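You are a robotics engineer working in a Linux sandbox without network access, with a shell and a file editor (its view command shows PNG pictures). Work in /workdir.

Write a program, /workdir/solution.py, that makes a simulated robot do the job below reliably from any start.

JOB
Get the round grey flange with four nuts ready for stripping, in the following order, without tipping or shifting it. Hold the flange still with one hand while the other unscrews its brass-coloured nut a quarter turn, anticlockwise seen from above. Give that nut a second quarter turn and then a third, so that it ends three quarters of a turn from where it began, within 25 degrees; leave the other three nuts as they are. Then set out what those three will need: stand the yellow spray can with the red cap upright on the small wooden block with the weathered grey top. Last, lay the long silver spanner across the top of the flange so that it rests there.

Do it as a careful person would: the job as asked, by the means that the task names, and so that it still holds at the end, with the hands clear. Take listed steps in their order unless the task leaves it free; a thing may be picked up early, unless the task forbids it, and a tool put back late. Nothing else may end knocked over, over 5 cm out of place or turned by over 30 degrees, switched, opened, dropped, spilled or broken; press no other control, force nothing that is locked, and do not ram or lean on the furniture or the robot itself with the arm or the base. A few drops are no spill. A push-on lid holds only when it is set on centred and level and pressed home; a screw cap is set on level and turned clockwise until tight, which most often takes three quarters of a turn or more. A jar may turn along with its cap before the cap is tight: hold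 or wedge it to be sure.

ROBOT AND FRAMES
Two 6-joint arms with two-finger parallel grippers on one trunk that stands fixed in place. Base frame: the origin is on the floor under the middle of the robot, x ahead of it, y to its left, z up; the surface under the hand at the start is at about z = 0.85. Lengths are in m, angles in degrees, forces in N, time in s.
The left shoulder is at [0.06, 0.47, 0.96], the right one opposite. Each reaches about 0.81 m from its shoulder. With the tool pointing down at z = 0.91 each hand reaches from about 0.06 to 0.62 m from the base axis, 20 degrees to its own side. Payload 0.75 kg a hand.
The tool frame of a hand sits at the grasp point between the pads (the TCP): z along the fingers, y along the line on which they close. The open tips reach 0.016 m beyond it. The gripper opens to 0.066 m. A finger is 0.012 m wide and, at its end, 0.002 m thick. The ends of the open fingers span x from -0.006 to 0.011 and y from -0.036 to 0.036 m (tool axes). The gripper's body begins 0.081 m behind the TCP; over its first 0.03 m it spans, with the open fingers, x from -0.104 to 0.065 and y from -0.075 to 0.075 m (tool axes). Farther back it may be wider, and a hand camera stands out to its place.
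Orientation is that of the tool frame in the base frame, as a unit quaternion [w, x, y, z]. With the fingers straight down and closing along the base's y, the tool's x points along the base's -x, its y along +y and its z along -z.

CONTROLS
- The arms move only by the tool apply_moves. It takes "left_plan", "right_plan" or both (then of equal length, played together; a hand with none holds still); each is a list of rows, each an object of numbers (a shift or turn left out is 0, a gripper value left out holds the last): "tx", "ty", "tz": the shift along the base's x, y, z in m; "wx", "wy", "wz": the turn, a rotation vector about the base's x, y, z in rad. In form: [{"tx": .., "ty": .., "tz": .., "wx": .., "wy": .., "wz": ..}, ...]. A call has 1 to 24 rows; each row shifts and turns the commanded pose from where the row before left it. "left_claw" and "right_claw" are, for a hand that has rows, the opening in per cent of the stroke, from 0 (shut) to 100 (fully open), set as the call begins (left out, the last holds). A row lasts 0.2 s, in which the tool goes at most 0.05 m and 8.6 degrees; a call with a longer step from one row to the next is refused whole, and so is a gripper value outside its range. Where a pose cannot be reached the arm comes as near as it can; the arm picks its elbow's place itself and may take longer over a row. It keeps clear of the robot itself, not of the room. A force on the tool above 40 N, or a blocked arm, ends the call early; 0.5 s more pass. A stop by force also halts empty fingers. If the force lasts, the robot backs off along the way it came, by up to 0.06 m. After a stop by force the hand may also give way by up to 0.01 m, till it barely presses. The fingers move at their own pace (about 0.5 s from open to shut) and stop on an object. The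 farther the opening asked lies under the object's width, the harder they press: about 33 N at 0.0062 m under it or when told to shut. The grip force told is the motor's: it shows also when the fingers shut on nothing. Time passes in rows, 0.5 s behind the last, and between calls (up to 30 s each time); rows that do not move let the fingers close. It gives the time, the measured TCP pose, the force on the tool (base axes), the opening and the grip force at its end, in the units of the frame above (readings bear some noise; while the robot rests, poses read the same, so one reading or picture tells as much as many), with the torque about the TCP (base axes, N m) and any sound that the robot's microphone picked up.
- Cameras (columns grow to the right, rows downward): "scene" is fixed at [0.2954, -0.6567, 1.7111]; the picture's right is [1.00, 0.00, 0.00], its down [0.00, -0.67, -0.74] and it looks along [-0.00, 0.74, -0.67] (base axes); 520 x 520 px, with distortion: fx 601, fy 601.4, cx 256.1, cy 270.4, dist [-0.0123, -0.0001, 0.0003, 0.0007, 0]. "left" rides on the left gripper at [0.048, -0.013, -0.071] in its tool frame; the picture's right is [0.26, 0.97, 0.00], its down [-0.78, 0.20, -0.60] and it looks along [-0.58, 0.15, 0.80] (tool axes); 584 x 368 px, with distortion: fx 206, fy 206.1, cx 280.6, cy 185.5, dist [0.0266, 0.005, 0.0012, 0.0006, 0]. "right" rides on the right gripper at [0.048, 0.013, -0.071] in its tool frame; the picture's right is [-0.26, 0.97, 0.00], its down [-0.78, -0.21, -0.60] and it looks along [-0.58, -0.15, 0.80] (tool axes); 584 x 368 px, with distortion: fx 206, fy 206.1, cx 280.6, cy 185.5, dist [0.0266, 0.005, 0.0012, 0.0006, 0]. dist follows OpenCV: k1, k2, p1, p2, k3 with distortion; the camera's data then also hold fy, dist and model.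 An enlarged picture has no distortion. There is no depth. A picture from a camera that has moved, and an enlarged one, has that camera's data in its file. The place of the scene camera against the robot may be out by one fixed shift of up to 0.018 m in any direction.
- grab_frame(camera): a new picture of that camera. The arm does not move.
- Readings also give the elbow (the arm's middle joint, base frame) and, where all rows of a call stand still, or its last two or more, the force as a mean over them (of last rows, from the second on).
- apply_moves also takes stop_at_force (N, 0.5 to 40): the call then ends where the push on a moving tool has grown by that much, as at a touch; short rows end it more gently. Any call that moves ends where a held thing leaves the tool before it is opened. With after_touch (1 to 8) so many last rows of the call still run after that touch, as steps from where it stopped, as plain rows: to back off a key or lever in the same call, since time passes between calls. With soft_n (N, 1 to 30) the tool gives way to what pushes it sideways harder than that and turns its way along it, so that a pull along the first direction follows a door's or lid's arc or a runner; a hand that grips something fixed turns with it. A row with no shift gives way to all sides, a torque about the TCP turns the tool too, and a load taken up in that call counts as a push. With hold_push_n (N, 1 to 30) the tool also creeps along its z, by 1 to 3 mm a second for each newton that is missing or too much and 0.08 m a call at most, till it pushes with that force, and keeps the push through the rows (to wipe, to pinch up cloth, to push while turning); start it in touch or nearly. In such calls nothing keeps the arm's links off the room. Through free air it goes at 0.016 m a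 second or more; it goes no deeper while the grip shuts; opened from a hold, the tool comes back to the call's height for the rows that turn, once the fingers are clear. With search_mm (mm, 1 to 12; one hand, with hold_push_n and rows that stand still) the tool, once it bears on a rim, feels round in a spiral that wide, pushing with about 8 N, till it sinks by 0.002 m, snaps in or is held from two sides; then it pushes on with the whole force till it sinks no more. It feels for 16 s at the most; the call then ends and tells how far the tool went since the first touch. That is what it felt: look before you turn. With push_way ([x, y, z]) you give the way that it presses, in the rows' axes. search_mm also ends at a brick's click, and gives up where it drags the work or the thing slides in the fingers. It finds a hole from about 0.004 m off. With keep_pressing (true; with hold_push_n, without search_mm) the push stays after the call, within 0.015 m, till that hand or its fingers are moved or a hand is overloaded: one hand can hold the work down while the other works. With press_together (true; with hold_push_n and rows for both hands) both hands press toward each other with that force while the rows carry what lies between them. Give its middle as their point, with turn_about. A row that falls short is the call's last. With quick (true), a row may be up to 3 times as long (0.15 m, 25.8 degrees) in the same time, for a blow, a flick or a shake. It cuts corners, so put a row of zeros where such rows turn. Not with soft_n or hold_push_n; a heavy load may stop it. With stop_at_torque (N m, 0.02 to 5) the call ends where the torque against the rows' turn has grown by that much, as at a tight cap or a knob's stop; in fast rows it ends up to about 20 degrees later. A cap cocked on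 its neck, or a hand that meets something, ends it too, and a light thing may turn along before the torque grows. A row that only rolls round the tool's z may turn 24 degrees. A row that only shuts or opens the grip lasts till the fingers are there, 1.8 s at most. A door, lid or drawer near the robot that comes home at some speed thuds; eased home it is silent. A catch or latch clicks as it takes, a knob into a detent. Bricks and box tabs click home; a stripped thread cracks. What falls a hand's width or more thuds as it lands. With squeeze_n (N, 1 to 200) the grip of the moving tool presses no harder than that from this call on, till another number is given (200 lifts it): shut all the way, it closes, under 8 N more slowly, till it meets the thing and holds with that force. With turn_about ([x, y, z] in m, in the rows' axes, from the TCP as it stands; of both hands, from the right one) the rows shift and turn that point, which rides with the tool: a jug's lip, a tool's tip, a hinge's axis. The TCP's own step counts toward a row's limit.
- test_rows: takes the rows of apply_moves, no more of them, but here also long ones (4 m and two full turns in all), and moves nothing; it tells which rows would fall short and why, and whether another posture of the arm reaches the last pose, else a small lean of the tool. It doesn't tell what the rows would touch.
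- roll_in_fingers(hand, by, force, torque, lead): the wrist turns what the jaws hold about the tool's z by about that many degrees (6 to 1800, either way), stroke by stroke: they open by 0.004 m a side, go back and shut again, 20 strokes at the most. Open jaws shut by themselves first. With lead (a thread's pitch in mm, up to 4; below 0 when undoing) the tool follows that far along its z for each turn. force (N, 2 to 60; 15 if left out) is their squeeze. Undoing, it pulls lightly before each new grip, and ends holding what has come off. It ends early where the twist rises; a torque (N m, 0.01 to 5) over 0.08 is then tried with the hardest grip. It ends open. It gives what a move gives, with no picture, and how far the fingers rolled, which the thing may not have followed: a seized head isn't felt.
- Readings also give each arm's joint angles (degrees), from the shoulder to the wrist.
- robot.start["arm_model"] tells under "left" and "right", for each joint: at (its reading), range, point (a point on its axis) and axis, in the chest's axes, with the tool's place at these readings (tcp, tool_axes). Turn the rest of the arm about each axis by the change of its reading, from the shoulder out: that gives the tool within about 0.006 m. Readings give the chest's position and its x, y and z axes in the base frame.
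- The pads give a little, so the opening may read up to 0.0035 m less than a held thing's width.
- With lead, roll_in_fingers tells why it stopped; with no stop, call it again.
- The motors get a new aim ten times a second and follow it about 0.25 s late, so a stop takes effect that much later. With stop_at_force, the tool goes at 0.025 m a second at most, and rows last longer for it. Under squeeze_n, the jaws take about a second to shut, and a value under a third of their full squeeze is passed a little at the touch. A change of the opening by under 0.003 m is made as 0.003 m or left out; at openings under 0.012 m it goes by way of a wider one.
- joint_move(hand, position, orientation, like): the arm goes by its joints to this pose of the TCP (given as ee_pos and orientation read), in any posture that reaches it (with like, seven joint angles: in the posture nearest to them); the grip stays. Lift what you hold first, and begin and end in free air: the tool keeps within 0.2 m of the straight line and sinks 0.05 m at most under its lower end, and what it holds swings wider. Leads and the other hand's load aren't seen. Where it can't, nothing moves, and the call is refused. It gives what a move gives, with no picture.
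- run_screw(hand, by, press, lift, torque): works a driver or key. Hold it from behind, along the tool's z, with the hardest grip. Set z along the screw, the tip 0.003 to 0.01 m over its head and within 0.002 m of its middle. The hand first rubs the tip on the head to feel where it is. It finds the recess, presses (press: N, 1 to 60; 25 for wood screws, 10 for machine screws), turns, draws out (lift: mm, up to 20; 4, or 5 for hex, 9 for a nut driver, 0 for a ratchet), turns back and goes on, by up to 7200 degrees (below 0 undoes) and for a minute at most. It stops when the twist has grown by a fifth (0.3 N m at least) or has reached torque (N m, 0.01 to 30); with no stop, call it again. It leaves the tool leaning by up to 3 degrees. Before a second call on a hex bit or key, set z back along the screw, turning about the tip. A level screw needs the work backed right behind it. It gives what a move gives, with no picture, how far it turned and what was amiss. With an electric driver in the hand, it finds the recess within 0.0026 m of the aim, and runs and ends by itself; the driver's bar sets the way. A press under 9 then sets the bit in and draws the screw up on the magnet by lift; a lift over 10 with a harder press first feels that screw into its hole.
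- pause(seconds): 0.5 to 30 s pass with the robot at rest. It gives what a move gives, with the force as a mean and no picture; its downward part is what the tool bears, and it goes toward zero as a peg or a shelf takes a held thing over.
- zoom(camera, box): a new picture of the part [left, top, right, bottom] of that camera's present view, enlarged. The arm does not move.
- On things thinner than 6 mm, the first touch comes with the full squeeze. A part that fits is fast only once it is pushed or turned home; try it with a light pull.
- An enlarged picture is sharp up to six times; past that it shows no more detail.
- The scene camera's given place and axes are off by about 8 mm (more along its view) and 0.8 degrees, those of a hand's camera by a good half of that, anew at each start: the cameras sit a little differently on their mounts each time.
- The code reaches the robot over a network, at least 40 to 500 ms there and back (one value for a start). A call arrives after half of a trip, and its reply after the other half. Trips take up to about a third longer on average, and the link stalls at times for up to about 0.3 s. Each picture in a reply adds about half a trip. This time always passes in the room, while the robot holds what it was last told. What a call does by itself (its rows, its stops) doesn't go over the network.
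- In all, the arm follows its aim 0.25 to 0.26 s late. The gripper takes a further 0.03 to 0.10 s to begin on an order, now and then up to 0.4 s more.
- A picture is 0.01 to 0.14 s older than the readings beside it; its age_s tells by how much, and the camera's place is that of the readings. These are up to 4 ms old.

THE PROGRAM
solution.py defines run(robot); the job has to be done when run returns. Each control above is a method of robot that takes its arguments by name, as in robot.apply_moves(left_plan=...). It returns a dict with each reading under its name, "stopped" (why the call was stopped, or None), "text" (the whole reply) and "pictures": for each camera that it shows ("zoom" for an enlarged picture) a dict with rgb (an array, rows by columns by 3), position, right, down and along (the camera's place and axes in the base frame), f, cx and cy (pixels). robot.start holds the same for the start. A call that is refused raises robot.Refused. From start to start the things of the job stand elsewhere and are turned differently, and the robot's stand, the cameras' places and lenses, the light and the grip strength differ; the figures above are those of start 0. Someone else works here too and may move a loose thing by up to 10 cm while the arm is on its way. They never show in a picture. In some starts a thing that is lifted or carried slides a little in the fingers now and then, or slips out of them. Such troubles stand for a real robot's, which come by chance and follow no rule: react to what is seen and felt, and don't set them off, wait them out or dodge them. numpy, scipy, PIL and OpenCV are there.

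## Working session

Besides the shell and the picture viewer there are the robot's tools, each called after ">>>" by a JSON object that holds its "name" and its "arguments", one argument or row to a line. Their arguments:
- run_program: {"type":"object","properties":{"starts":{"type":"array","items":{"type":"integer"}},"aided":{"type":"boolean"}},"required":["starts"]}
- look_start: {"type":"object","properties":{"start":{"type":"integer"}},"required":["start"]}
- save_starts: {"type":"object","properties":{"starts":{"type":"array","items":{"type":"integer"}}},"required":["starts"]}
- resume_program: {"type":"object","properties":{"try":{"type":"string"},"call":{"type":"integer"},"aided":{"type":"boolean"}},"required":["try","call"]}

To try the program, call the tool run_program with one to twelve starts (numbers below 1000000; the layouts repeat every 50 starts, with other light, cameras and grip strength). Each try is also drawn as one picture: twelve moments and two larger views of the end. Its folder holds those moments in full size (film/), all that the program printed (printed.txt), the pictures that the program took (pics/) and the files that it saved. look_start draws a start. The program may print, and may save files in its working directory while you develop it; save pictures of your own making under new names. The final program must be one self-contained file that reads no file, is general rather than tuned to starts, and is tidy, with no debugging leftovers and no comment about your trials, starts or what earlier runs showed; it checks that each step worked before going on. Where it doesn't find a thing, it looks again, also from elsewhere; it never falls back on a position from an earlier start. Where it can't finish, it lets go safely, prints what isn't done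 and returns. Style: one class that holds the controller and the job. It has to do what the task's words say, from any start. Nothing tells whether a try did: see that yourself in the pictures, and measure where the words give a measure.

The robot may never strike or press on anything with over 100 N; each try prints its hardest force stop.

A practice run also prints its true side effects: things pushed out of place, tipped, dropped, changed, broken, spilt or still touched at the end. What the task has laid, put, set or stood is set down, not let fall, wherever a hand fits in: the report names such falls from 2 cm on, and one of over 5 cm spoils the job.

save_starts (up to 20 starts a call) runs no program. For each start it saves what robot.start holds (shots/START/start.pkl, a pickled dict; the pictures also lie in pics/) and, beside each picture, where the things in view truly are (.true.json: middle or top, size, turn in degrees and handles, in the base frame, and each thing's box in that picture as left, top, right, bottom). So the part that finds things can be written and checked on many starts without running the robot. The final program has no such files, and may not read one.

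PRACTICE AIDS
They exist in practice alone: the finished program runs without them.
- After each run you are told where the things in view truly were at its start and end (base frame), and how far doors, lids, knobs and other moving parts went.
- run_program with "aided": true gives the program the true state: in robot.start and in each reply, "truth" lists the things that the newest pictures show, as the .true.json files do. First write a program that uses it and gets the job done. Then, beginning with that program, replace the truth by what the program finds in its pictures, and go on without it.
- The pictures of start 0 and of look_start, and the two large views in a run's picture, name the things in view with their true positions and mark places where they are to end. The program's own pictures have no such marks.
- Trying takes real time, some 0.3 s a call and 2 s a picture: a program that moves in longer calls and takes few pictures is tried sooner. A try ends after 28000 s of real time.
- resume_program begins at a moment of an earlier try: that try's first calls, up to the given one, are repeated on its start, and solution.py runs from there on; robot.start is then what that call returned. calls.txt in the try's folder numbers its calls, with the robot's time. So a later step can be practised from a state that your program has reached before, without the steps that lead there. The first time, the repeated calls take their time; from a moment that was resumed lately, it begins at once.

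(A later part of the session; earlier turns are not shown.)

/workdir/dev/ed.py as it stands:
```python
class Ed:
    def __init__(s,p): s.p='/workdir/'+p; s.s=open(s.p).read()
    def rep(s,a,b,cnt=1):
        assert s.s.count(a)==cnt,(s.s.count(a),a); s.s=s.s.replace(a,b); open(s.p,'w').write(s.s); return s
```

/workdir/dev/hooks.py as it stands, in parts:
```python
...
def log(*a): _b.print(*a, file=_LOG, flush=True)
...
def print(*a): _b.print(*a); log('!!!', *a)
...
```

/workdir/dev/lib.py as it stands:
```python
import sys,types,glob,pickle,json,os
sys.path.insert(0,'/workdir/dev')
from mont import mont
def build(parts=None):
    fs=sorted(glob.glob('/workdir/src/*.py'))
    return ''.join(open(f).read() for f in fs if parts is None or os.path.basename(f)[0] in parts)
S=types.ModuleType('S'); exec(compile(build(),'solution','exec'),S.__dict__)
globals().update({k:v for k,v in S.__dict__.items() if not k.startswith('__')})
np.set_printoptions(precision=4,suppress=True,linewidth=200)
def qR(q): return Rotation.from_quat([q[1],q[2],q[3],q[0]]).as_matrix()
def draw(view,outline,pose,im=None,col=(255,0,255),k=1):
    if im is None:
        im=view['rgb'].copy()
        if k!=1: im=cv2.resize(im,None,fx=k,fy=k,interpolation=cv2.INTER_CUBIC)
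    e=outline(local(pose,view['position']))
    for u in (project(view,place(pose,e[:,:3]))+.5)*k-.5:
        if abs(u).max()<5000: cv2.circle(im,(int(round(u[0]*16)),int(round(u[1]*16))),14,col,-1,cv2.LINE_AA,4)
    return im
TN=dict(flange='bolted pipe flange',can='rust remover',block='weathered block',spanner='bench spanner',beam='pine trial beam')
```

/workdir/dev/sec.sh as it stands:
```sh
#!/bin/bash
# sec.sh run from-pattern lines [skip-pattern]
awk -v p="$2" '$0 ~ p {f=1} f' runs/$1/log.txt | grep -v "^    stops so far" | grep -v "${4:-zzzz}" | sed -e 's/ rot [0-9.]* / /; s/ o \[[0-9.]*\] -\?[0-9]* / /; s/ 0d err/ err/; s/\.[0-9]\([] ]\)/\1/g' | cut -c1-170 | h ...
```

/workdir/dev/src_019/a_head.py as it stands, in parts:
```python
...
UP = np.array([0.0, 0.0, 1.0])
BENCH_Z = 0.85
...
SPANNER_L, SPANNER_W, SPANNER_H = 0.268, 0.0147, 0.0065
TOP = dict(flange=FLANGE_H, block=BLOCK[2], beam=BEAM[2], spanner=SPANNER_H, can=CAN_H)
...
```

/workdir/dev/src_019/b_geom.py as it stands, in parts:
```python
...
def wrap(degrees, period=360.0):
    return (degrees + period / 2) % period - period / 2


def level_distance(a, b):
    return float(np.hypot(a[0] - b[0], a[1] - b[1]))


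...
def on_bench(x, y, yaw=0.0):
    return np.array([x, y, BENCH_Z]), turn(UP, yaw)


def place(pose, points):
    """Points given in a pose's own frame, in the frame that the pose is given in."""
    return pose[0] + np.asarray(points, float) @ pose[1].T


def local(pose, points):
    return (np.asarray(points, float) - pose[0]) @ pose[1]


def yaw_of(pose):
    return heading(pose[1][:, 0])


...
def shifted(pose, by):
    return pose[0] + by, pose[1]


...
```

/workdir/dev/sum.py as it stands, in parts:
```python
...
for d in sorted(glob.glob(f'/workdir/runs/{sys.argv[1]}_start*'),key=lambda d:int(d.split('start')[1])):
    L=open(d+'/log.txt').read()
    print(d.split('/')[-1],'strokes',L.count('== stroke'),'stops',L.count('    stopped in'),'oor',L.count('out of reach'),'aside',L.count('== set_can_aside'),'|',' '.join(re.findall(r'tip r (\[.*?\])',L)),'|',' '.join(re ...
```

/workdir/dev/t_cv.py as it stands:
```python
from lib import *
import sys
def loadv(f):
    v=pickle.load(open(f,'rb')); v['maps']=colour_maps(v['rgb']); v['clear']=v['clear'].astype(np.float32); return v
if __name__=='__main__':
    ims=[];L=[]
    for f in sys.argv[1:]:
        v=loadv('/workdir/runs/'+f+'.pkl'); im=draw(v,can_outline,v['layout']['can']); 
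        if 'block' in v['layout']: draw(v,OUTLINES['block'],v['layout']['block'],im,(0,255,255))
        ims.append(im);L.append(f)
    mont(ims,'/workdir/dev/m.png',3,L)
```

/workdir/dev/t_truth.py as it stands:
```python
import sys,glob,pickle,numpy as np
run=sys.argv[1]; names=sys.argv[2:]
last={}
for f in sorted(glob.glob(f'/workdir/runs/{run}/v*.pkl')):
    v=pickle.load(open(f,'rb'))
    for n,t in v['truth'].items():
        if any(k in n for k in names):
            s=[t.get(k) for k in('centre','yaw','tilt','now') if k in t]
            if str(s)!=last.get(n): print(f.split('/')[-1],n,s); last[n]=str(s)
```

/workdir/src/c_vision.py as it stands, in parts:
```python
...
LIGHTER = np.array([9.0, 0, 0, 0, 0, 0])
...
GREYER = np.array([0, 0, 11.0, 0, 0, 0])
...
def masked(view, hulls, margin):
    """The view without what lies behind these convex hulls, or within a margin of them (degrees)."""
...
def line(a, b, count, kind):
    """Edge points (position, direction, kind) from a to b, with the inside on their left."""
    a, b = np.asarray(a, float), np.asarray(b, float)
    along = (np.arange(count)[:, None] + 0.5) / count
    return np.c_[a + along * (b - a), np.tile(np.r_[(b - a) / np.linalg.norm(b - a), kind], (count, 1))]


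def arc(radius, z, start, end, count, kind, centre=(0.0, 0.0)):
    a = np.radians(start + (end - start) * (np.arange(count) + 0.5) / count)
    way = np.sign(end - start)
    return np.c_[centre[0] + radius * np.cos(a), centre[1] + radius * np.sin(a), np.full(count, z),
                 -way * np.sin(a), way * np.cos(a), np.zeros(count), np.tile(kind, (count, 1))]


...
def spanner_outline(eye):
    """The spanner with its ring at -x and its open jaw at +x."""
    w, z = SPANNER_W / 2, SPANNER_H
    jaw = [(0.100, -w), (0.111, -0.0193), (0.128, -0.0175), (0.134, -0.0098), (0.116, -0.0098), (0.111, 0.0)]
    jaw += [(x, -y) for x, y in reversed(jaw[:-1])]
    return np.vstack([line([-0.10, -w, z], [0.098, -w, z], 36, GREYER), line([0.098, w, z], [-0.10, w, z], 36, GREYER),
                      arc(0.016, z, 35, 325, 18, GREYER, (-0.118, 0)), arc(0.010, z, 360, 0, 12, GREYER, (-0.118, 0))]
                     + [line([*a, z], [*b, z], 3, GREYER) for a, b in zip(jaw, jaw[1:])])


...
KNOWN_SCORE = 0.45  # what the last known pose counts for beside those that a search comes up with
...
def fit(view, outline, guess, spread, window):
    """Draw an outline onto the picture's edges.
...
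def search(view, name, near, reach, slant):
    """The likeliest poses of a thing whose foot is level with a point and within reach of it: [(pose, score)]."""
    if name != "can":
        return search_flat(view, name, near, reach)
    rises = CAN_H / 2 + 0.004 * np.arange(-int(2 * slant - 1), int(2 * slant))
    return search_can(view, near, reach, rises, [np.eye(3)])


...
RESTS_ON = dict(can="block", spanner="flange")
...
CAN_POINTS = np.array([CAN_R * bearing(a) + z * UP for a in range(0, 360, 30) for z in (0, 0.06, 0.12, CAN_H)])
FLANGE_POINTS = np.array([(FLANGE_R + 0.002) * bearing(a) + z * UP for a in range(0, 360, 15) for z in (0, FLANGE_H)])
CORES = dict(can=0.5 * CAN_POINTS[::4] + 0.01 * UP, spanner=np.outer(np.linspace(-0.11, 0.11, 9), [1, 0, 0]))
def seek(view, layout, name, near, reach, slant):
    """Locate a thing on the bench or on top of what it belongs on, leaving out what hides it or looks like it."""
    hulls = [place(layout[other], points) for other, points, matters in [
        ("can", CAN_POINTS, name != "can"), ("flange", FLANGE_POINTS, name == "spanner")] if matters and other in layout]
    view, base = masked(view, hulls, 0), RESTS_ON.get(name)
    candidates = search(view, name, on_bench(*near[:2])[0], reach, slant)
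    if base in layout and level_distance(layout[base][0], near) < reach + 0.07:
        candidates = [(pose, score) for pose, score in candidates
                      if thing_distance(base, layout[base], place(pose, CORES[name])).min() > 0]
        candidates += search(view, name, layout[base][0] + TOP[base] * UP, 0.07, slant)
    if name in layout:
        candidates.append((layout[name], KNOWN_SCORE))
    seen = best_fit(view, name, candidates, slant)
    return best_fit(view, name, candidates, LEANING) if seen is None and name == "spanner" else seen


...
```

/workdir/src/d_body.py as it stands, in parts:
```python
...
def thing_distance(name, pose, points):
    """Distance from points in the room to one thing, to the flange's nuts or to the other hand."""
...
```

View /workdir/dev/m.png

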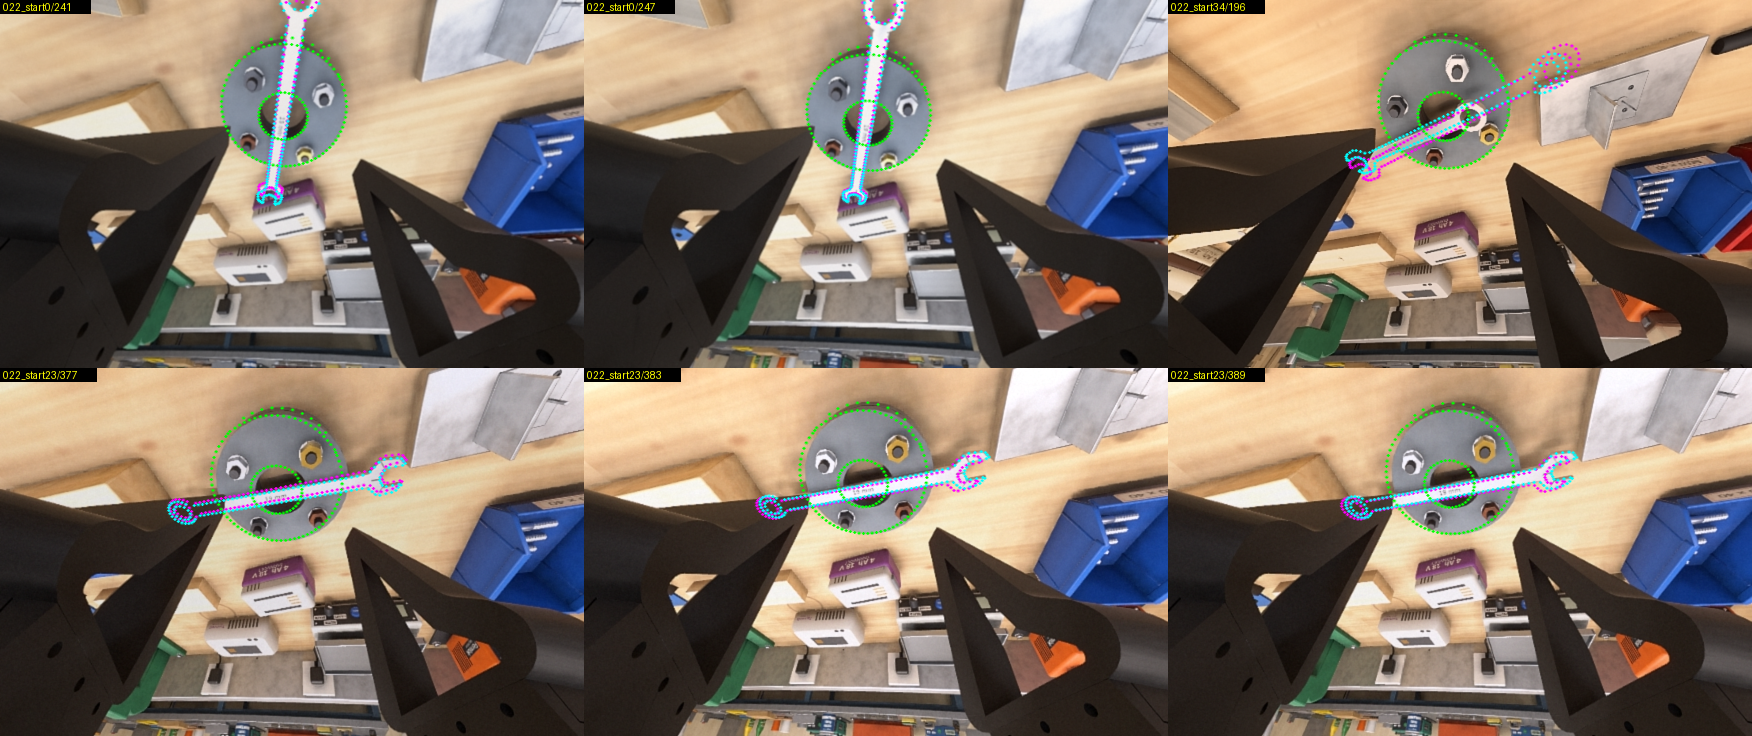

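```bash
cd /workdir; dev/sec.sh 022_start34 "== pick_spanner" 75 "settle\|face_brass\|fit_nut\|skew\|slope\|level" | cut -c1-135; cd dev; python3 t_truth.py 022_start34 "bench spanner"
```

```text
== pick_spanner
#173 t279 L13 [327 184 960] cmd [50 -54 -87] 37d err [-2 0 -5] F [-10 11 -3] gap 65 0N 
  v174_left
  > fit (([329 191 856] yaw -82 tilt 0.1), 0.9885, 0.6591) moved [-0 3 6]
  > fit (([329 191 856] yaw -82 tilt 0.1), 0.9885, 0.6591) moved [11 4 6]
  > fit (([329 191 856] yaw -82 tilt 0.1), 1, 0.6591) moved [-12 1 6]
  > fit (([303 183 850] yaw -83 tilt 0.0), 0.0902, 0.6439) moved [-2 -1 0]
  > fit (([356 188 850] yaw -81 tilt 0.0), 0.1016, 0.6894) moved [2 -2 0]
#175 t280 L5 [332 184 925] cmd [2 2 -39] err [2 -3 4] F [1 -2 7] gap 65 0N 
#176 t282 L3 [329 188 909] cmd [-2 3 -16] err [-0 1 -0] F [2 -2 7] gap 65 0N 
  v177_left
  > fit (([329 191 856] yaw -82 tilt 0.0), 0.5116, 0.6515) moved [0 0 6]
  > fit (([329 191 856] yaw -82 tilt 0.0), 0.5116, 0.6515) moved [12 1 6]
  > fit (([329 191 856] yaw -82 tilt 0.1), 0.5116, 0.6515) moved [-11 -1 6]
  > fit (([312 189 850] yaw -82 tilt 0.0), 0.05882, 0.6439) moved [7 1 -0]
  > fit (([347 193 849] yaw -82 tilt 0.0), 0.0587, 0.6667) moved [-5 -0 -0]
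#178 t283 L1 left_claw=60 [329 188 908] cmd [0 0 0] err [-0 0 -0] F [-1 2 3] gap 39 0N 
#179 t284 L3 [330 187 888] cmd [0 -1 -20] 1d err [0 0 1] F [2 -1 6] gap 39 0N 
#180 t285 L2 [330 187 879] cmd [-0 -0 -7] err [0 -0 -1] F [2 -1 7] gap 39 0N 
#181 t288 L14 hold_push_n=3 [330 187 868] cmd [0 0 0] err [-0 0 -11] F [1 -2 6] gap 39 0N 
#182 t292 L14 hold_push_n=3 [330 187 868] cmd [0 0 0] err [-0 0 0] F [-1 2 9] gap 39 0N 
#183 t293 L1 left_claw=0 [331 187 868] cmd [0 0 0] err [0 -0 -0] F [-0 1 6] gap 15 32N 
#184 t295 L6 [324 191 898] cmd [0 0 50] 1d err [-6 3 -19] F [-0 -0 -11] gap 15 33N 
#185 t296 L3 [331 185 918] cmd [6 -3 19] err [-0 -1 0] F [-1 0 -11] gap 15 33N 
#186 t299 L14 [481 213 967] cmd [148 29 36] 5d err [2 -1 13] F [-19 10 -6] gap 15 34N 
  v187_left
  > best_fit (flange, 2) -> ([488 211 850] yaw 0 tilt 0.3)
#188 t301 L4 [493 213 947] cmd [6 -5 -25] err [5 5 5] F [2 3 8] gap 15 33N 
#189 t302 L3 [490 212 934] cmd [-5 -5 -12] err [2 4 -0] F [5 4 7] gap 15 33N 
#190 t303 L3 [489 207 920] cmd [-2 -4 -15] err [0 -1 0] F [5 4 10] gap 15 33N 
== put_down
#191 t307 L14 hold_push_n=3 [489 207 920] cmd [0 0 0] err [-0 0 -0] F [5 3 10] gap 15 33N 
== let_go
#192 t308 L1 left_claw=48 [484 199 917] cmd [0 0 0] err [-4 -7 -2] F [6 -3 6] gap 31 0N 
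#193 t310 L9 [484 201 992] cmd [0 3 89] 1d err [-1 -1 -15] F [-10 5 -8] gap 31 0N 
#194 t311 L1 left_claw=100 [483 201 994] cmd [0 0 0] err [-0 0 2] F [-12 7 -8] gap 65 0N 
#195 t314 L13 [440 239 1050] cmd [-48 40 56] 46d err [4 -2 -0] F [17 -10 5] gap 65 0N 
  v196_left
  > best_fit (spanner, 2) -> None
  > best_fit (spanner, 6) -> None
!!! Trouble: the spanner is not where it was.
== withdraw
#197 t322 L13 [305 380 1171] cmd [-136 141 110] 11d err [1 -1 11] F [10 -5 8] gap 65 0N 
== lay_spanner
  v198_scene
  > best_fit (flange, 0.8) -> ([487 210 848] yaw 0 tilt 0.1)
  v199_scene
  > fit (([487 211 850] yaw -0 tilt 0.1), 0.9065, 1) moved [0 0 1]
  > best_fit (spanner, 0.8) -> ([502 145 884] yaw -71 tilt 0.0)
#200 t330 L1 left_claw=100 [304 380 1171] cmd [0 0 0] err [-1 0 -0] F [6 -4 4] gap 65 0N 
#201 t334 L13 [449 184 1050] cmd [150 -199 -120] 16d err [-4 3 -0] F [-17 12 -10] gap 65 0N 
  v202_left
  > best_fit (spanner, 2) -> ([502 159 883] yaw -82 tilt 0.4)
  > spanner_on_flange () -> False
  > plan_spanner () -> (([26 -0 10] yaw 180 tilt 170.0), ([-11 11 34] yaw -45 tilt 0.0))
== pick_spanner
#203 t341 L14 [506 131 992] cmd [56 -51 -55] 46d err [0 -1 -2] F [-28 18 -11] gap 65 0N 
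  v204_left
  > fit (([502 154 882] yaw -77 tilt 1.2), 0.636, 0.5682) moved [0 -5 -1]
  > fit (([485 157 883] yaw -81 tilt 0.2), 0.1577, 0.5455) moved [-5 -0 0]
  > fit (([503 154 882] yaw -77 tilt 1.2), 0.6318, 0.5682) moved [-11 -6 -1]
  > fit (([485 157 883] yaw -81 tilt 0.2), 0.1561, 0.5455) moved [6 0 0]
  > fit (([519 158 883] yaw -84 tilt 0.7), 0.2394, 0.5833) moved [-6 -4 -0]
#205 t343 L5 [509 129 943] cmd [2 -3 -42] 5d err [0 0 -6] F [17 -11 5] gap 65 0N 
#206 t344 L2 [508 129 931] cmd [-0 -0 -10] err [-0 0 -1] F [13 -9 3] gap 65 0N 
  v207_left
  > fit (([502 154 878] yaw -76 tilt 3.0), 0.5901, 0.5758) moved [-0 0 -3]
  > fit (([502 154 878] yaw -76 tilt 2.9), 0.5879, 0.5758) moved [11 2 -3]
  > fit (([502 154 878] yaw -76 tilt 2.9), 0.5902, 0.5758) moved [-12 -2 -3]
  > fit (([485 153 880] yaw -79 tilt 1.4), 0.1712, 0.553) moved [6 4 -2]
  > fit (([525 164 877] yaw -75 tilt 2.0), 0.1246, 0.5758) moved [-1 4 -4]
#208 t345 L1 left_claw=60 [508 129 929] cmd [0 0 0] err [0 -0 -2] F [18 -12 4] gap 39 0N 
#209 t346 L3 [509 129 925] cmd [-0 -0 -19] 2d err [1 0 15] F [5 -3 6] gap 39 0N 
#210 t348 L3 [507 128 908] cmd [-1 -0 -16] err [-0 -0 -0] F [6 -5 5] gap 39 0N 
#211 t349 L3 [508 128 895] cmd [0 0 -14] err [-0 -0 1] F [5 -3 6] gap 39 0N 
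v000_left.pkl bench spanner [[0.329, 0.188, 0.853], -84.0, 0]
v177_left.pkl bench spanner [[0.338, 0.109, 0.853], -84.0, 0]
v187_left.pkl bench spanner [[0.493, 0.145, 0.915], -80.0, 28]
v196_left.pkl bench spanner [[0.505, 0.133, 0.886], -77.0, 14]
v217_left.pkl bench spanner [[0.49, 0.208, 0.934], 13.0, 12]
v228_left.pkl bench spanner [[0.489, 0.212, 0.887], 11.0, 0]
```

```bash
cd /workdir/dev; cat > t_sp3.py <<'E'
from t_cv import *
import re
def variant(w):
    def o(eye):
        e=spanner_outline(eye); e[:,6:]+=w*LIGHTER; return e
    return o
V={'masked':(0,True),'L.5':(0.5,False),'L1':(1.0,False)}
part=int(sys.argv[1]); k=0
for d in sorted(glob.glob('/workdir/runs/02[12]*')+glob.glob('/workdir/runs/019*')):
    L=open(d+'/log.txt').read().split('\n'); cur=None; todo=[]
    for l in L:
        m=re.match(r'  (v\d+_\w+)',l)
        if m and not ('scene' in l and cur and 'scene' in cur and int(l[3:6])==int(cur[1:4])+1): cur=m.group(1)
        if 'best_fit (spanner' in l and cur not in todo: todo.append(cur)
    seenkeys=set()
    for name in todo:
        v=loadv(f'{d}/{name}.pkl'); lay=v['layout']; T=v['truth'].get('bench spanner')
        key=(name[5:],str(T['centre']))
        if key in seenkeys or 'flange' not in lay: continue
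        seenkeys.add(key); k+=1
        if k%2!=part: continue
        scene='scene' in name; slant=0.8 if scene else 2
        near,reach=((0.45,0),0.62) if scene else (lay['spanner'][0],0.14)
        mc=masked(v,[place(lay['can'],CAN_POINTS)] if 'can' in lay else [],0); m=masked(mc,[place(lay['flange'],FLANGE_POINTS)],0)
        c=search(m,'spanner',on_bench(*near[:2])[0],reach,slant)
        if level_distance(lay['flange'][0],near)<reach+.07:
            c=[(p,s) for p,s in c if thing_distance('flange',lay['flange'],place(p,CORES['spanner'])).min()>0]+search(m,'spanner',lay['flange'][0]+TOP['flange']*UP,0.07,slant)
        if 'spanner' in lay: c.append((lay['spanner'],KNOWN_SCORE))
        out=[]
        for vn,(w,mask) in V.items():
            good=bad=0
            for p,sc in c:
                f,s,vis=fit(m if mask else mc,variant(w),p,[0.02,0.02,0.004*slant,slant,slant,8],0.008); mt=0.85*s*min(1,vis/0.4)+0.15*sc
                ok=level_distance(f[0],T['centre'])<0.04 and abs(wrap(yaw_of(f)-T['yaw'],180))<7
                if ok: good=max(good,mt)
                else: bad=max(bad,mt)
            out+=[good,bad]
        print(d[14:],name,'ON' if T['centre'][2]>0.86 else 'bench',' '.join('%.2f'%x for x in out),flush=True)
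E
(OMP_NUM_THREADS=1 python3 t_sp3.py 0 > /tmp/a0 & OMP_NUM_THREADS=1 python3 t_sp3.py 1 > /tmp/a1; wait); cat /tmp/a0 /tmp/a1 > /tmp/a; python3 - <<'E'
import numpy as np
R=[l.split() for l in open('/tmp/a')]
for cam in ('scene','left'):
  for on in ('bench','ON'):
    A=np.array([[float(x) for x in r[3:]] for r in R if cam in r[1] and r[2]==on])
    if len(A): print(cam,on,len(A),'good lowest 4',[np.sort(A[:,k])[:4].tolist() for k in (0,2,4)],'\n      bad highest 3',[np.sort(A[:,k])[-3:].tolist() for k in (1,3,5)])
for r in R:
    a=[float(x) for x in r[3:]]
    if min(a[0::2])<0.72 or max(a[1::2])>0.62: print(*r)
E
```

```text
scene bench 30 good lowest 4 [[0.19, 0.61, 0.8, 0.84], [0.21, 0.64, 0.8, 0.86], [0.19, 0.61, 0.8, 0.83]] 
      bad highest 3 [[0.59, 0.6, 0.73], [0.61, 0.63, 0.78], [0.64, 0.65, 0.78]]
scene ON 4 good lowest 4 [[0.72, 0.73, 0.91, 0.91], [0.75, 0.84, 0.9, 0.92], [0.75, 0.83, 0.9, 0.92]] 
      bad highest 3 [[0.46, 0.47, 0.74], [0.44, 0.54, 0.6], [0.42, 0.48, 0.51]]
left bench 29 good lowest 4 [[0.81, 0.83, 0.9, 0.91], [0.91, 0.95, 0.95, 0.96], [0.89, 0.91, 0.95, 0.96]] 
      bad highest 3 [[0.64, 0.65, 0.65], [0.65, 0.65, 0.65], [0.64, 0.65, 0.65]]
left ON 24 good lowest 4 [[0.0, 0.52, 0.65, 0.74], [0.0, 0.88, 0.9, 0.9], [0.0, 0.78, 0.91, 0.91]] 
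      bad highest 3 [[0.43, 0.43, 0.49], [0.43, 0.51, 0.61], [0.55, 0.59, 0.6]]
019_start12 v189_left bench 0.83 0.51 0.95 0.63 0.96 0.62
019_start13 v005_scene bench 0.84 0.56 0.80 0.58 0.80 0.64
019_start13 v158_scene bench 0.92 0.52 0.92 0.56 0.93 0.65
019_start22 v173_scene bench 0.97 0.73 0.93 0.78 0.93 0.78
019_start9 v172_left bench 0.95 0.62 0.99 0.63 0.99 0.64
021_start27 v005_scene bench 0.96 0.59 0.97 0.63 0.97 0.64
021_start29 v005_scene bench 0.61 0.35 0.64 0.46 0.61 0.50
021_start30 v183_left bench 0.96 0.62 0.95 0.64 0.95 0.63
022_start0 v241_left ON 0.52 0.39 0.90 0.33 0.92 0.36
022_start26 v237_left bench 0.99 0.64 0.99 0.65 0.99 0.55
022_start31 v005_scene bench 0.94 0.52 0.98 0.55 0.97 0.63
022_start32 v217_left bench 0.95 0.64 0.98 0.64 0.98 0.64
022_start34 v198_scene ON 0.91 0.74 0.75 0.44 0.75 0.42
019_start13 v149_left bench 0.91 0.61 0.96 0.63 0.97 0.64
019_start22 v164_left bench 0.98 0.65 0.96 0.65 0.89 0.65
021_start24 v161_left bench 0.97 0.56 0.98 0.63 0.97 0.62
022_start1 v209_left bench 0.96 0.65 0.98 0.65 0.98 0.65
022_start23 v377_left ON 0.65 0.19 0.90 0.35 0.91 0.42
022_start33 v236_left bench 0.81 0.58 0.96 0.65 0.96 0.64
022_start34 v005_scene bench 0.19 0.36 0.21 0.46 0.19 0.42
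022_start34 v196_left ON 0.00 0.32 0.00 0.51 0.00 0.53
```

```bash
cd /workdir; cat > /tmp/e.py <<'E'
import sys; sys.path.insert(0,'/workdir/dev')
from ed import Ed
e=Ed('src/c_vision.py')
e.rep("""    w, z = SPANNER_W / 2, SPANNER_H
""","""    w, z, kind = SPANNER_W / 2, SPANNER_H, GREYER + LIGHTER / 2
""")
e.rep("""    return np.vstack([line([-0.10, -w, z], [0.098, -w, z], 36, GREYER), line([0.098, w, z], [-0.10, w, z], 36, GREYER),
                      arc(0.016, z, 35, 325, 18, GREYER, (-0.118, 0)), arc(0.010, z, 360, 0, 12, GREYER, (-0.118, 0))]
                     + [line([*a, z], [*b, z], 3, GREYER) for a, b in zip(jaw, jaw[1:])])""",
"""    return np.vstack([line([-0.10, -w, z], [0.098, -w, z], 36, kind), line([0.098, w, z], [-0.10, w, z], 36, kind),
                      arc(0.016, z, 35, 325, 18, kind, (-0.118, 0)), arc(0.010, z, 360, 0, 12, kind, (-0.118, 0))]
                     + [line([*a, z], [*b, z], 3, kind) for a, b in zip(jaw, jaw[1:])])""")
e.rep("""    hulls = [place(layout[other], points) for other, points, matters in [
        ("can", CAN_POINTS, name != "can"), ("flange", FLANGE_POINTS, name == "spanner")] if matters and other in layout]
    view, base = masked(view, hulls, 0), RESTS_ON.get(name)
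    candidates = search(view, name, on_bench(*near[:2])[0], reach, slant)
""","""    if name != "can" and "can" in layout:
        view = masked(view, [place(layout["can"], CAN_POINTS)], 0)
    base = RESTS_ON.get(name)
    searched = masked(view, [place(layout[base], FLANGE_POINTS)], 0) if base == "flange" and base in layout else view
    candidates = search(searched, name, on_bench(*near[:2])[0], reach, slant)
""")
e.rep("        candidates += search(view, name, layout[base][0]","        candidates += search(searched, name, layout[base][0]")
E
python3 /tmp/e.py; cd dev; cat > t_sp4.py <<'E'
from t_cv import *
import re
res=[]
for d in sorted(glob.glob('/workdir/runs/02[12]*')+glob.glob('/workdir/runs/01[69]*')):
    L=open(d+'/log.txt').read().split('\n'); inp=False; cnt=0
    for l in L:
        if l.startswith('=='): inp='pick_spanner' in l; k=0
        m=re.match(r'  (v\d+_left)',l)
        if inp and m and k<2:
            k+=1; cnt+=1
            if cnt>5: break
            v=loadv(f'{d}/{m.group(1)}.pkl'); known=v['layout']['spanner']; raised=known[0][2]>BENCH_Z
            spread=[0.01,0.01,0.008,3,3,4] if raised else [0.01,0.01,0.005,0.5,1,4]
            p,s,vis=max([fit(v,spanner_outline,shifted(known,a*known[1][:,1]),spread,0.007) for a in (0,-.012,.012,-.024,.024)],key=lambda r:r[1])
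            off=local(p,v['truth']['bench spanner']['centre'])[:2]*1000
            res.append((s,d[14:],m.group(1),k,int(raised),round(vis,2),off.round()))
res.sort(key=lambda r:r[0])
for r in res[:18]: print('%.2f'%r[0],*r[1:])
print(len(res), 'largest along error among accepted', sorted(abs(r[-1][0]) for r in res if r[0]>0.75)[-5:])
E
OMP_NUM_THREADS=1 python3 t_sp4.py
```

```text
0.06 022_start1 v215_left 2 0 0.66 [25. 82.]
0.09 022_start32 v210_left 2 0 0.53 [-4. 69.]
0.19 019_start13 v155_left 2 0 0.64 [ 65. -23.]
0.30 019_start22 v170_left 2 0 0.62 [-84.  -5.]
0.43 019_start20 v185_left 2 0 0.69 [75.  2.]
0.52 022_start34 v177_left 2 0 0.65 [83. -4.]
0.69 022_start34 v207_left 2 1 0.58 [21. -3.]
0.78 022_start33 v239_left 1 0 0.62 [8. 1.]
0.79 022_start33 v242_left 2 0 0.64 [9. 2.]
0.82 022_start34 v204_left 1 1 0.57 [22. -3.]
0.92 021_start29 v252_left 2 0 0.6 [ 1. -6.]
0.92 022_start31 v203_left 2 1 0.65 [19.  4.]
0.94 021_start29 v249_left 1 0 0.57 [-0. -6.]
0.95 016_start11 v198_left 2 0 0.63 [ 0. -1.]
0.95 016_start11 v175_left 2 0 0.64 [-2. -1.]
0.95 021_start30 v189_left 2 0 0.64 [-4.  6.]
0.98 022_start26 v243_left 2 0 0.64 [2. 1.]
0.98 021_start28 v164_left 2 0 0.65 [-1.  0.]
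74 largest along error among accepted [np.float64(8.0), np.float64(9.0), np.float64(12.0), np.float64(19.0), np.float64(22.0)]
```

```bash
cd /workdir; grep "plan_hold\|hold miss\|Trouble\|== set_can\|== turn_nut" runs/022_start23/log.txt | sed 's/\.[0-9]*\([] ]\)/\1/g' | cut -c1-175 | head -40; cd dev; python3 t_truth.py 022_start23 "weathered block" "bolted pipe"; cd ..; dev/sec.sh 022_start23 "== hold_flange" 32 "best_fit\|face_brass\|skew\|> level" | cut -c1-150
```

```text
== turn_nut
  > plan_hold () -> (4.673, ([-5 78 71] yaw 19 tilt 104.1), 0.062, [-1  0], 44.64, [-3  0   3 14 68 69 -1  0])
  > plan_hold () -> (5.317, ([-9 76 70] yaw 13 tilt 104.0), 0.062, [-3 -0 ], -77.53, [  3   0   -4  14  61 -52  -3  -0 ])
== set_can_aside
  > plan_hold () -> (5.169, ([-2 82 71] yaw 20 tilt 103.8), 0.062, [-1  0], 44.72, [-5  0  6 13 68 69 -1  0])
  = hold miss [1 -5 9] tip r [74 9] slack [6]
!!! Trouble: the right hand missed the flange's top.
== turn_nut
  > plan_hold () -> (4.51, ([-13 76 70] yaw -163 tilt 105.3), 0.062, [-0  0], -63.51, [   4    0     3   15 -101  -38   -0    0])
  > plan_hold () -> (4.652, ([-14 79 70] yaw -163 tilt 106.3), 0.062, [-0 -0], -63.64, [   5    0    3   16 -101  -38   -0   -0])
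  = hold miss [-1 -2 19] tip r [74 18] slack [3]
!!! Trouble: the right hand missed the flange's top.
== turn_nut
  > plan_hold () -> (4.993, ([-15 75 71] yaw 11 tilt 104.0), 0.062, [-2 -0], -71.15, [  4   0  -4  14  70 -46  -2  -0])
  > plan_hold () -> (7.827, ([-17 83 71] yaw 12 tilt 103.0), 0.062, [-2 -0], -70.48, [  6    0  -1  12  69 -46  -2  -0])
  = hold miss [-3 -4 5] tip r [76 6] slack [23]
!!! Trouble: the right hand missed the flange's top.
== turn_nut
  > plan_hold () -> (3.907, ([-2 78 69] yaw -168 tilt 104.7), 0.062, [-3   0], -55.36, [   0    0    -3   14 -109   -30   -3     0])
  > plan_hold () -> (3.349, ([-0 80 69] yaw -169 tilt 105.4), 0.062, [-3   0], -55.5, [  -1    0   -4   15   -109  -30     -3     0])
  = hold miss [-7 -6 -11] tip r [81 -12] slack [6]
!!! Trouble: the right hand missed the flange's top.
== turn_nut
  > plan_hold () -> (4.238, ([4 78 70] yaw 12 tilt 104.0), 0.062, [-4  1], -141.4, [  -9    0    -4   14   65 -116   -4    1])
  > plan_hold () -> (3.84, ([1 82 70] yaw 11 tilt 103.3), 0.062, [-4  1], -141.5, [  -3    0   -5   13   60 -116   -4    1])
  = hold miss [-9 -7 -7] tip r [80 -7] slack [6]
!!! Trouble: the right hand missed the flange's top.
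== turn_nut
  > plan_hold () -> (4.807, ([-5 77 69] yaw -166 tilt 105.3), 0.062, [-2  0], -51.77, [   1    0    -1   15 -108  -26   -2    0])
  > plan_hold () -> (4.217, ([2 81 69] yaw -169 tilt 104.5), 0.062, [-2  0], -51.84, [  -4    0    -4   14 -109  -26   -2    0])
  = hold miss [-8 1 2] tip r [73 3] slack [4]
!!! Trouble: the spanner is not where it was.
!!! Trouble: the spanner is not where it was.
!!! Trouble: the spanner is not where it was.
v000_left.pkl bolted pipe flange [[0.558, 0.23, 0.867], -2.0, 0]
v000_left.pkl weathered block [[0.367, 0.056, 0.87], 43.0, 0]
v054_scene.pkl weathered block [[0.364, 0.057, 0.87], 45.0, 0]
v086_scene.pkl weathered block [[0.362, 0.053, 0.87], 44.0, 0]
v120_scene.pkl weathered block [[0.342, 0.046, 0.87], 42.0, 0]
== hold_flange
#39 t154 R1 right_claw=93 [310 -275 1146] cmd [0 0 0] err [0 0 -0] F [-7 -6 -10] gap 62 0N 
#40 t159 R24 [488 136 1030] cmd [176 414 -104] 70d err [1 -2 -11] F [-13 -25 -1] gap 62 0N 
#41 t163 R14 [495 183 960] cmd [7 45 -69] 7d err [0 0 -1] F [-10 -26 4] gap 62 0N 
#42 t164 R2 [496 189 964] cmd [0 4 -2] err [0 1 6] F [-3 -11 4] gap 62 0N 
  > settle (right, 0.004, 0.008, 4) -> True
  v043_right
  > plan_hold () -> (5.169, ([-2 82 71] yaw 20 tilt 103.8), 0.062, [-1.6035  0.1068], 44.72, [-5.4576  0.0748  6.0234 13.7667 68.8561 69.2893 -1.6035 
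#44 t174 R5 [503 180 941] cmd [9 -9 -22] 1d err [-2 0 -0] F [2 9 4] gap 62 0N 
  > settle (right, 0.004, 0.008, 4) -> True
  v045_right
#46 t176 R3 [503 178 926] cmd [-1 -0 -15] err [0 -0 0] F [-0 6 4] gap 62 0N 
  > settle (right, 0.002, 0.007, 6) -> True
== press_flange
#47 t179 R14 hold_push_n=3 keep_pressing=True [507 175 919] cmd [0 0 0] err [4 -3 -6] F [0 -4 8] gap 62 0N 
#48 t183 R14 hold_push_n=3 keep_pressing=True [508 174 918] cmd [0 0 0] err [0 -0 -1] F [-0 -11 11] gap 62 0N 
  = hold miss [1 -5 9] tip r [74 9] slack [6]
!!! Trouble: the right hand missed the flange's top.
== withdraw
#49 t185 R7 [505 175 911] cmd [0 0 40] 1d err [-3 0 -47] F [-1 -3 -7] gap 62 0N 
#50 t187 R7 [506 180 960] cmd [3 -0 47] err [-2 5 1] F [12 26 -6] gap 62 0N 
#51 t192 R24 [580 -249 1080] cmd [68 -432 98] 43d err [6 2 22] F [19 9 3] gap 62 0N 
#52 t197 R18 [308 -560 1182] cmd [-270 -307 89] 41d err [-2 -3 13] F [2 1 -9] gap 62 0N 
#53 t199 R1 right_claw=100 [308 -560 1183] cmd [0 0 0] err [0 0 0] F [1 -0 1] gap 65 0N 
== turn_nut
  v054_scene
  v055_scene
  > fit (([558 239 849] yaw 0 tilt 0.1), 0.9697, 1) moved [0 1 2]
  > fit_nut () -> (([520 277 850] yaw 149 tilt 0.1), 1)
#56 t213 L13 [493 274 1015] cmd [188 -108 -143] 5d err [-1 5 -2] F [-16 8 -5] gap 65 0N 
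  v057_scene
  v058_scene
```

```bash
cd /workdir && wc -l src/*.py && cat dev/mk.py && cat src/a_head.py src/b_geom.py
```

```text
   40 src/a_head.py
   97 src/b_geom.py
  435 src/c_vision.py
  171 src/d_body.py
  149 src/e_plan.py
  675 src/f_job.py
 1567 total
import sys,glob
src=''.join(open(f).read() for f in sorted(glob.glob('/workdir/src/*.py')))
if sys.argv[1]!='final': src+=open('/workdir/dev/hooks.py').read()+open('/workdir/dev/'+sys.argv[1]).read()
compile(src,'solution.py','exec'); open('/workdir/solution.py','w').write(src)
"""Ready a bolted flange for stripping.

The right hand holds the flange down while the left turns the brass nut by three
quarter turns. Then the spray can is stood on the block and the spanner is laid
across the flange.

The scene camera gives the layout. The arms' readings are off by millimetres and
degrees, so each hand looks at a thing with its own camera before it touches it
and aims at the thing as it appears in that arm's own readings.

A pose is a pair (position, rotation matrix) in the base frame. A thing's pose has
its origin on the bench under its middle. Angles are in degrees.
"""
from collections import namedtuple
from itertools import product

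import cv2
import numpy as np
from scipy.ndimage import gaussian_filter1d
from scipy.optimize import differential_evolution
from scipy.spatial.transform import Rotation

UP = np.array([0.0, 0.0, 1.0])
BENCH_Z = 0.85

# The things of the job (m). The flange's x axis points at the brass nut.
FLANGE_R, BORE_R, FLANGE_H, BOLT_R = 0.075, 0.030, 0.034, 0.054
NUT_FLATS, BRASS_TOP, STUD_R, STUD_TOP = 0.019, 0.0513, 0.0053, 0.056
CAN_R, CAN_H, CAP_R = 0.0312, 0.235, 0.0278
BLOCK = (0.150, 0.070, 0.040)
BEAM, NAIL_TOP = (0.420, 0.090, 0.070), 0.102
SPANNER_L, SPANNER_W, SPANNER_H = 0.268, 0.0147, 0.0065
TOP = dict(flange=FLANGE_H, block=BLOCK[2], beam=BEAM[2], spanner=SPANNER_H, can=CAN_H)

# The robot (m).
HANDS = ("left", "right")
SHOULDER = dict(left=np.array([0.06, 0.47, 0.96]), right=np.array([0.06, -0.47, 0.96]))
UPPER_ARM, FOREARM, WRIST_TO_TCP = 0.3059, 0.300, 0.1997
MAX_DROOP, MAX_WRIST_BEND, MAX_WRIST_ROLL = np.radians(81.3), 118.0, 175.0
FULL_GAP, TIP_Z = 0.066, 0.0156


# ------------------------------------------------------------------ geometry

def turn(axis, degrees):
    """Rotation matrix of a turn about a unit axis."""
    return Rotation.from_rotvec(np.radians(degrees) * np.asarray(axis, float)).as_matrix()


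def rotvec(matrix):
    return Rotation.from_matrix(matrix).as_rotvec()


def swing_between(a, b):
    """Rotation vector of the shortest turn from one unit vector to another."""
    axis = np.cross(a, b)
    sine = np.linalg.norm(axis)
    return axis * np.arctan2(sine, a @ b) / max(sine, 1e-12)


def heading(vector):
    return float(np.degrees(np.arctan2(vector[1], vector[0])))


def azimuth(hand, point):
    """The heading of a point from a hand's shoulder."""
    return heading(np.asarray(point)[:2] - SHOULDER[hand][:2])


def bearing(degrees):
    """Level unit vector with this heading."""
    return np.array([np.cos(np.radians(degrees)), np.sin(np.radians(degrees)), 0.0])


def wrap(degrees, period=360.0):
    return (degrees + period / 2) % period - period / 2


def level_distance(a, b):
    return float(np.hypot(a[0] - b[0], a[1] - b[1]))


def tool_axes(yaw, pitch, roll=0.0):
    """Tool orientation; the fingers point level at pitch 0 and straight down at 90."""
    down = np.diag([-1.0, 1.0, -1.0])
    return turn(UP, yaw) @ turn([0, 1, 0], pitch - 90) @ down @ turn(UP, roll)


def on_bench(x, y, yaw=0.0):
    return np.array([x, y, BENCH_Z]), turn(UP, yaw)


def place(pose, points):
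    """Points given in a pose's own frame, in the frame that the pose is given in."""
    return pose[0] + np.asarray(points, float) @ pose[1].T


def local(pose, points):
    return (np.asarray(points, float) - pose[0]) @ pose[1]


def yaw_of(pose):
    return heading(pose[1][:, 0])


def tilt_of(pose):
    return float(np.degrees(np.arccos(np.clip(pose[1][2, 2], -1, 1))))


def slope_of(pose):
    """How steeply a pose's x axis rises."""
    return float(np.degrees(np.arcsin(np.clip(pose[1][2, 0], -1, 1))))


def compose(outer, inner):
    return place(outer, inner[0]), outer[1] @ inner[1]


def relative(frame, pose):
    return local(frame, pose[0]), frame[1].T @ pose[1]


def inverse(pose):
    return relative(pose, (np.zeros(3), np.eye(3)))


def shifted(pose, by):
    return pose[0] + by, pose[1]


def backed(pose, by):
    """A hand's pose drawn back along its fingers."""
    return shifted(pose, -by * pose[1][:, 2])


def without(layout, *names):
    return {name: pose for name, pose in layout.items() if name not in names}
```

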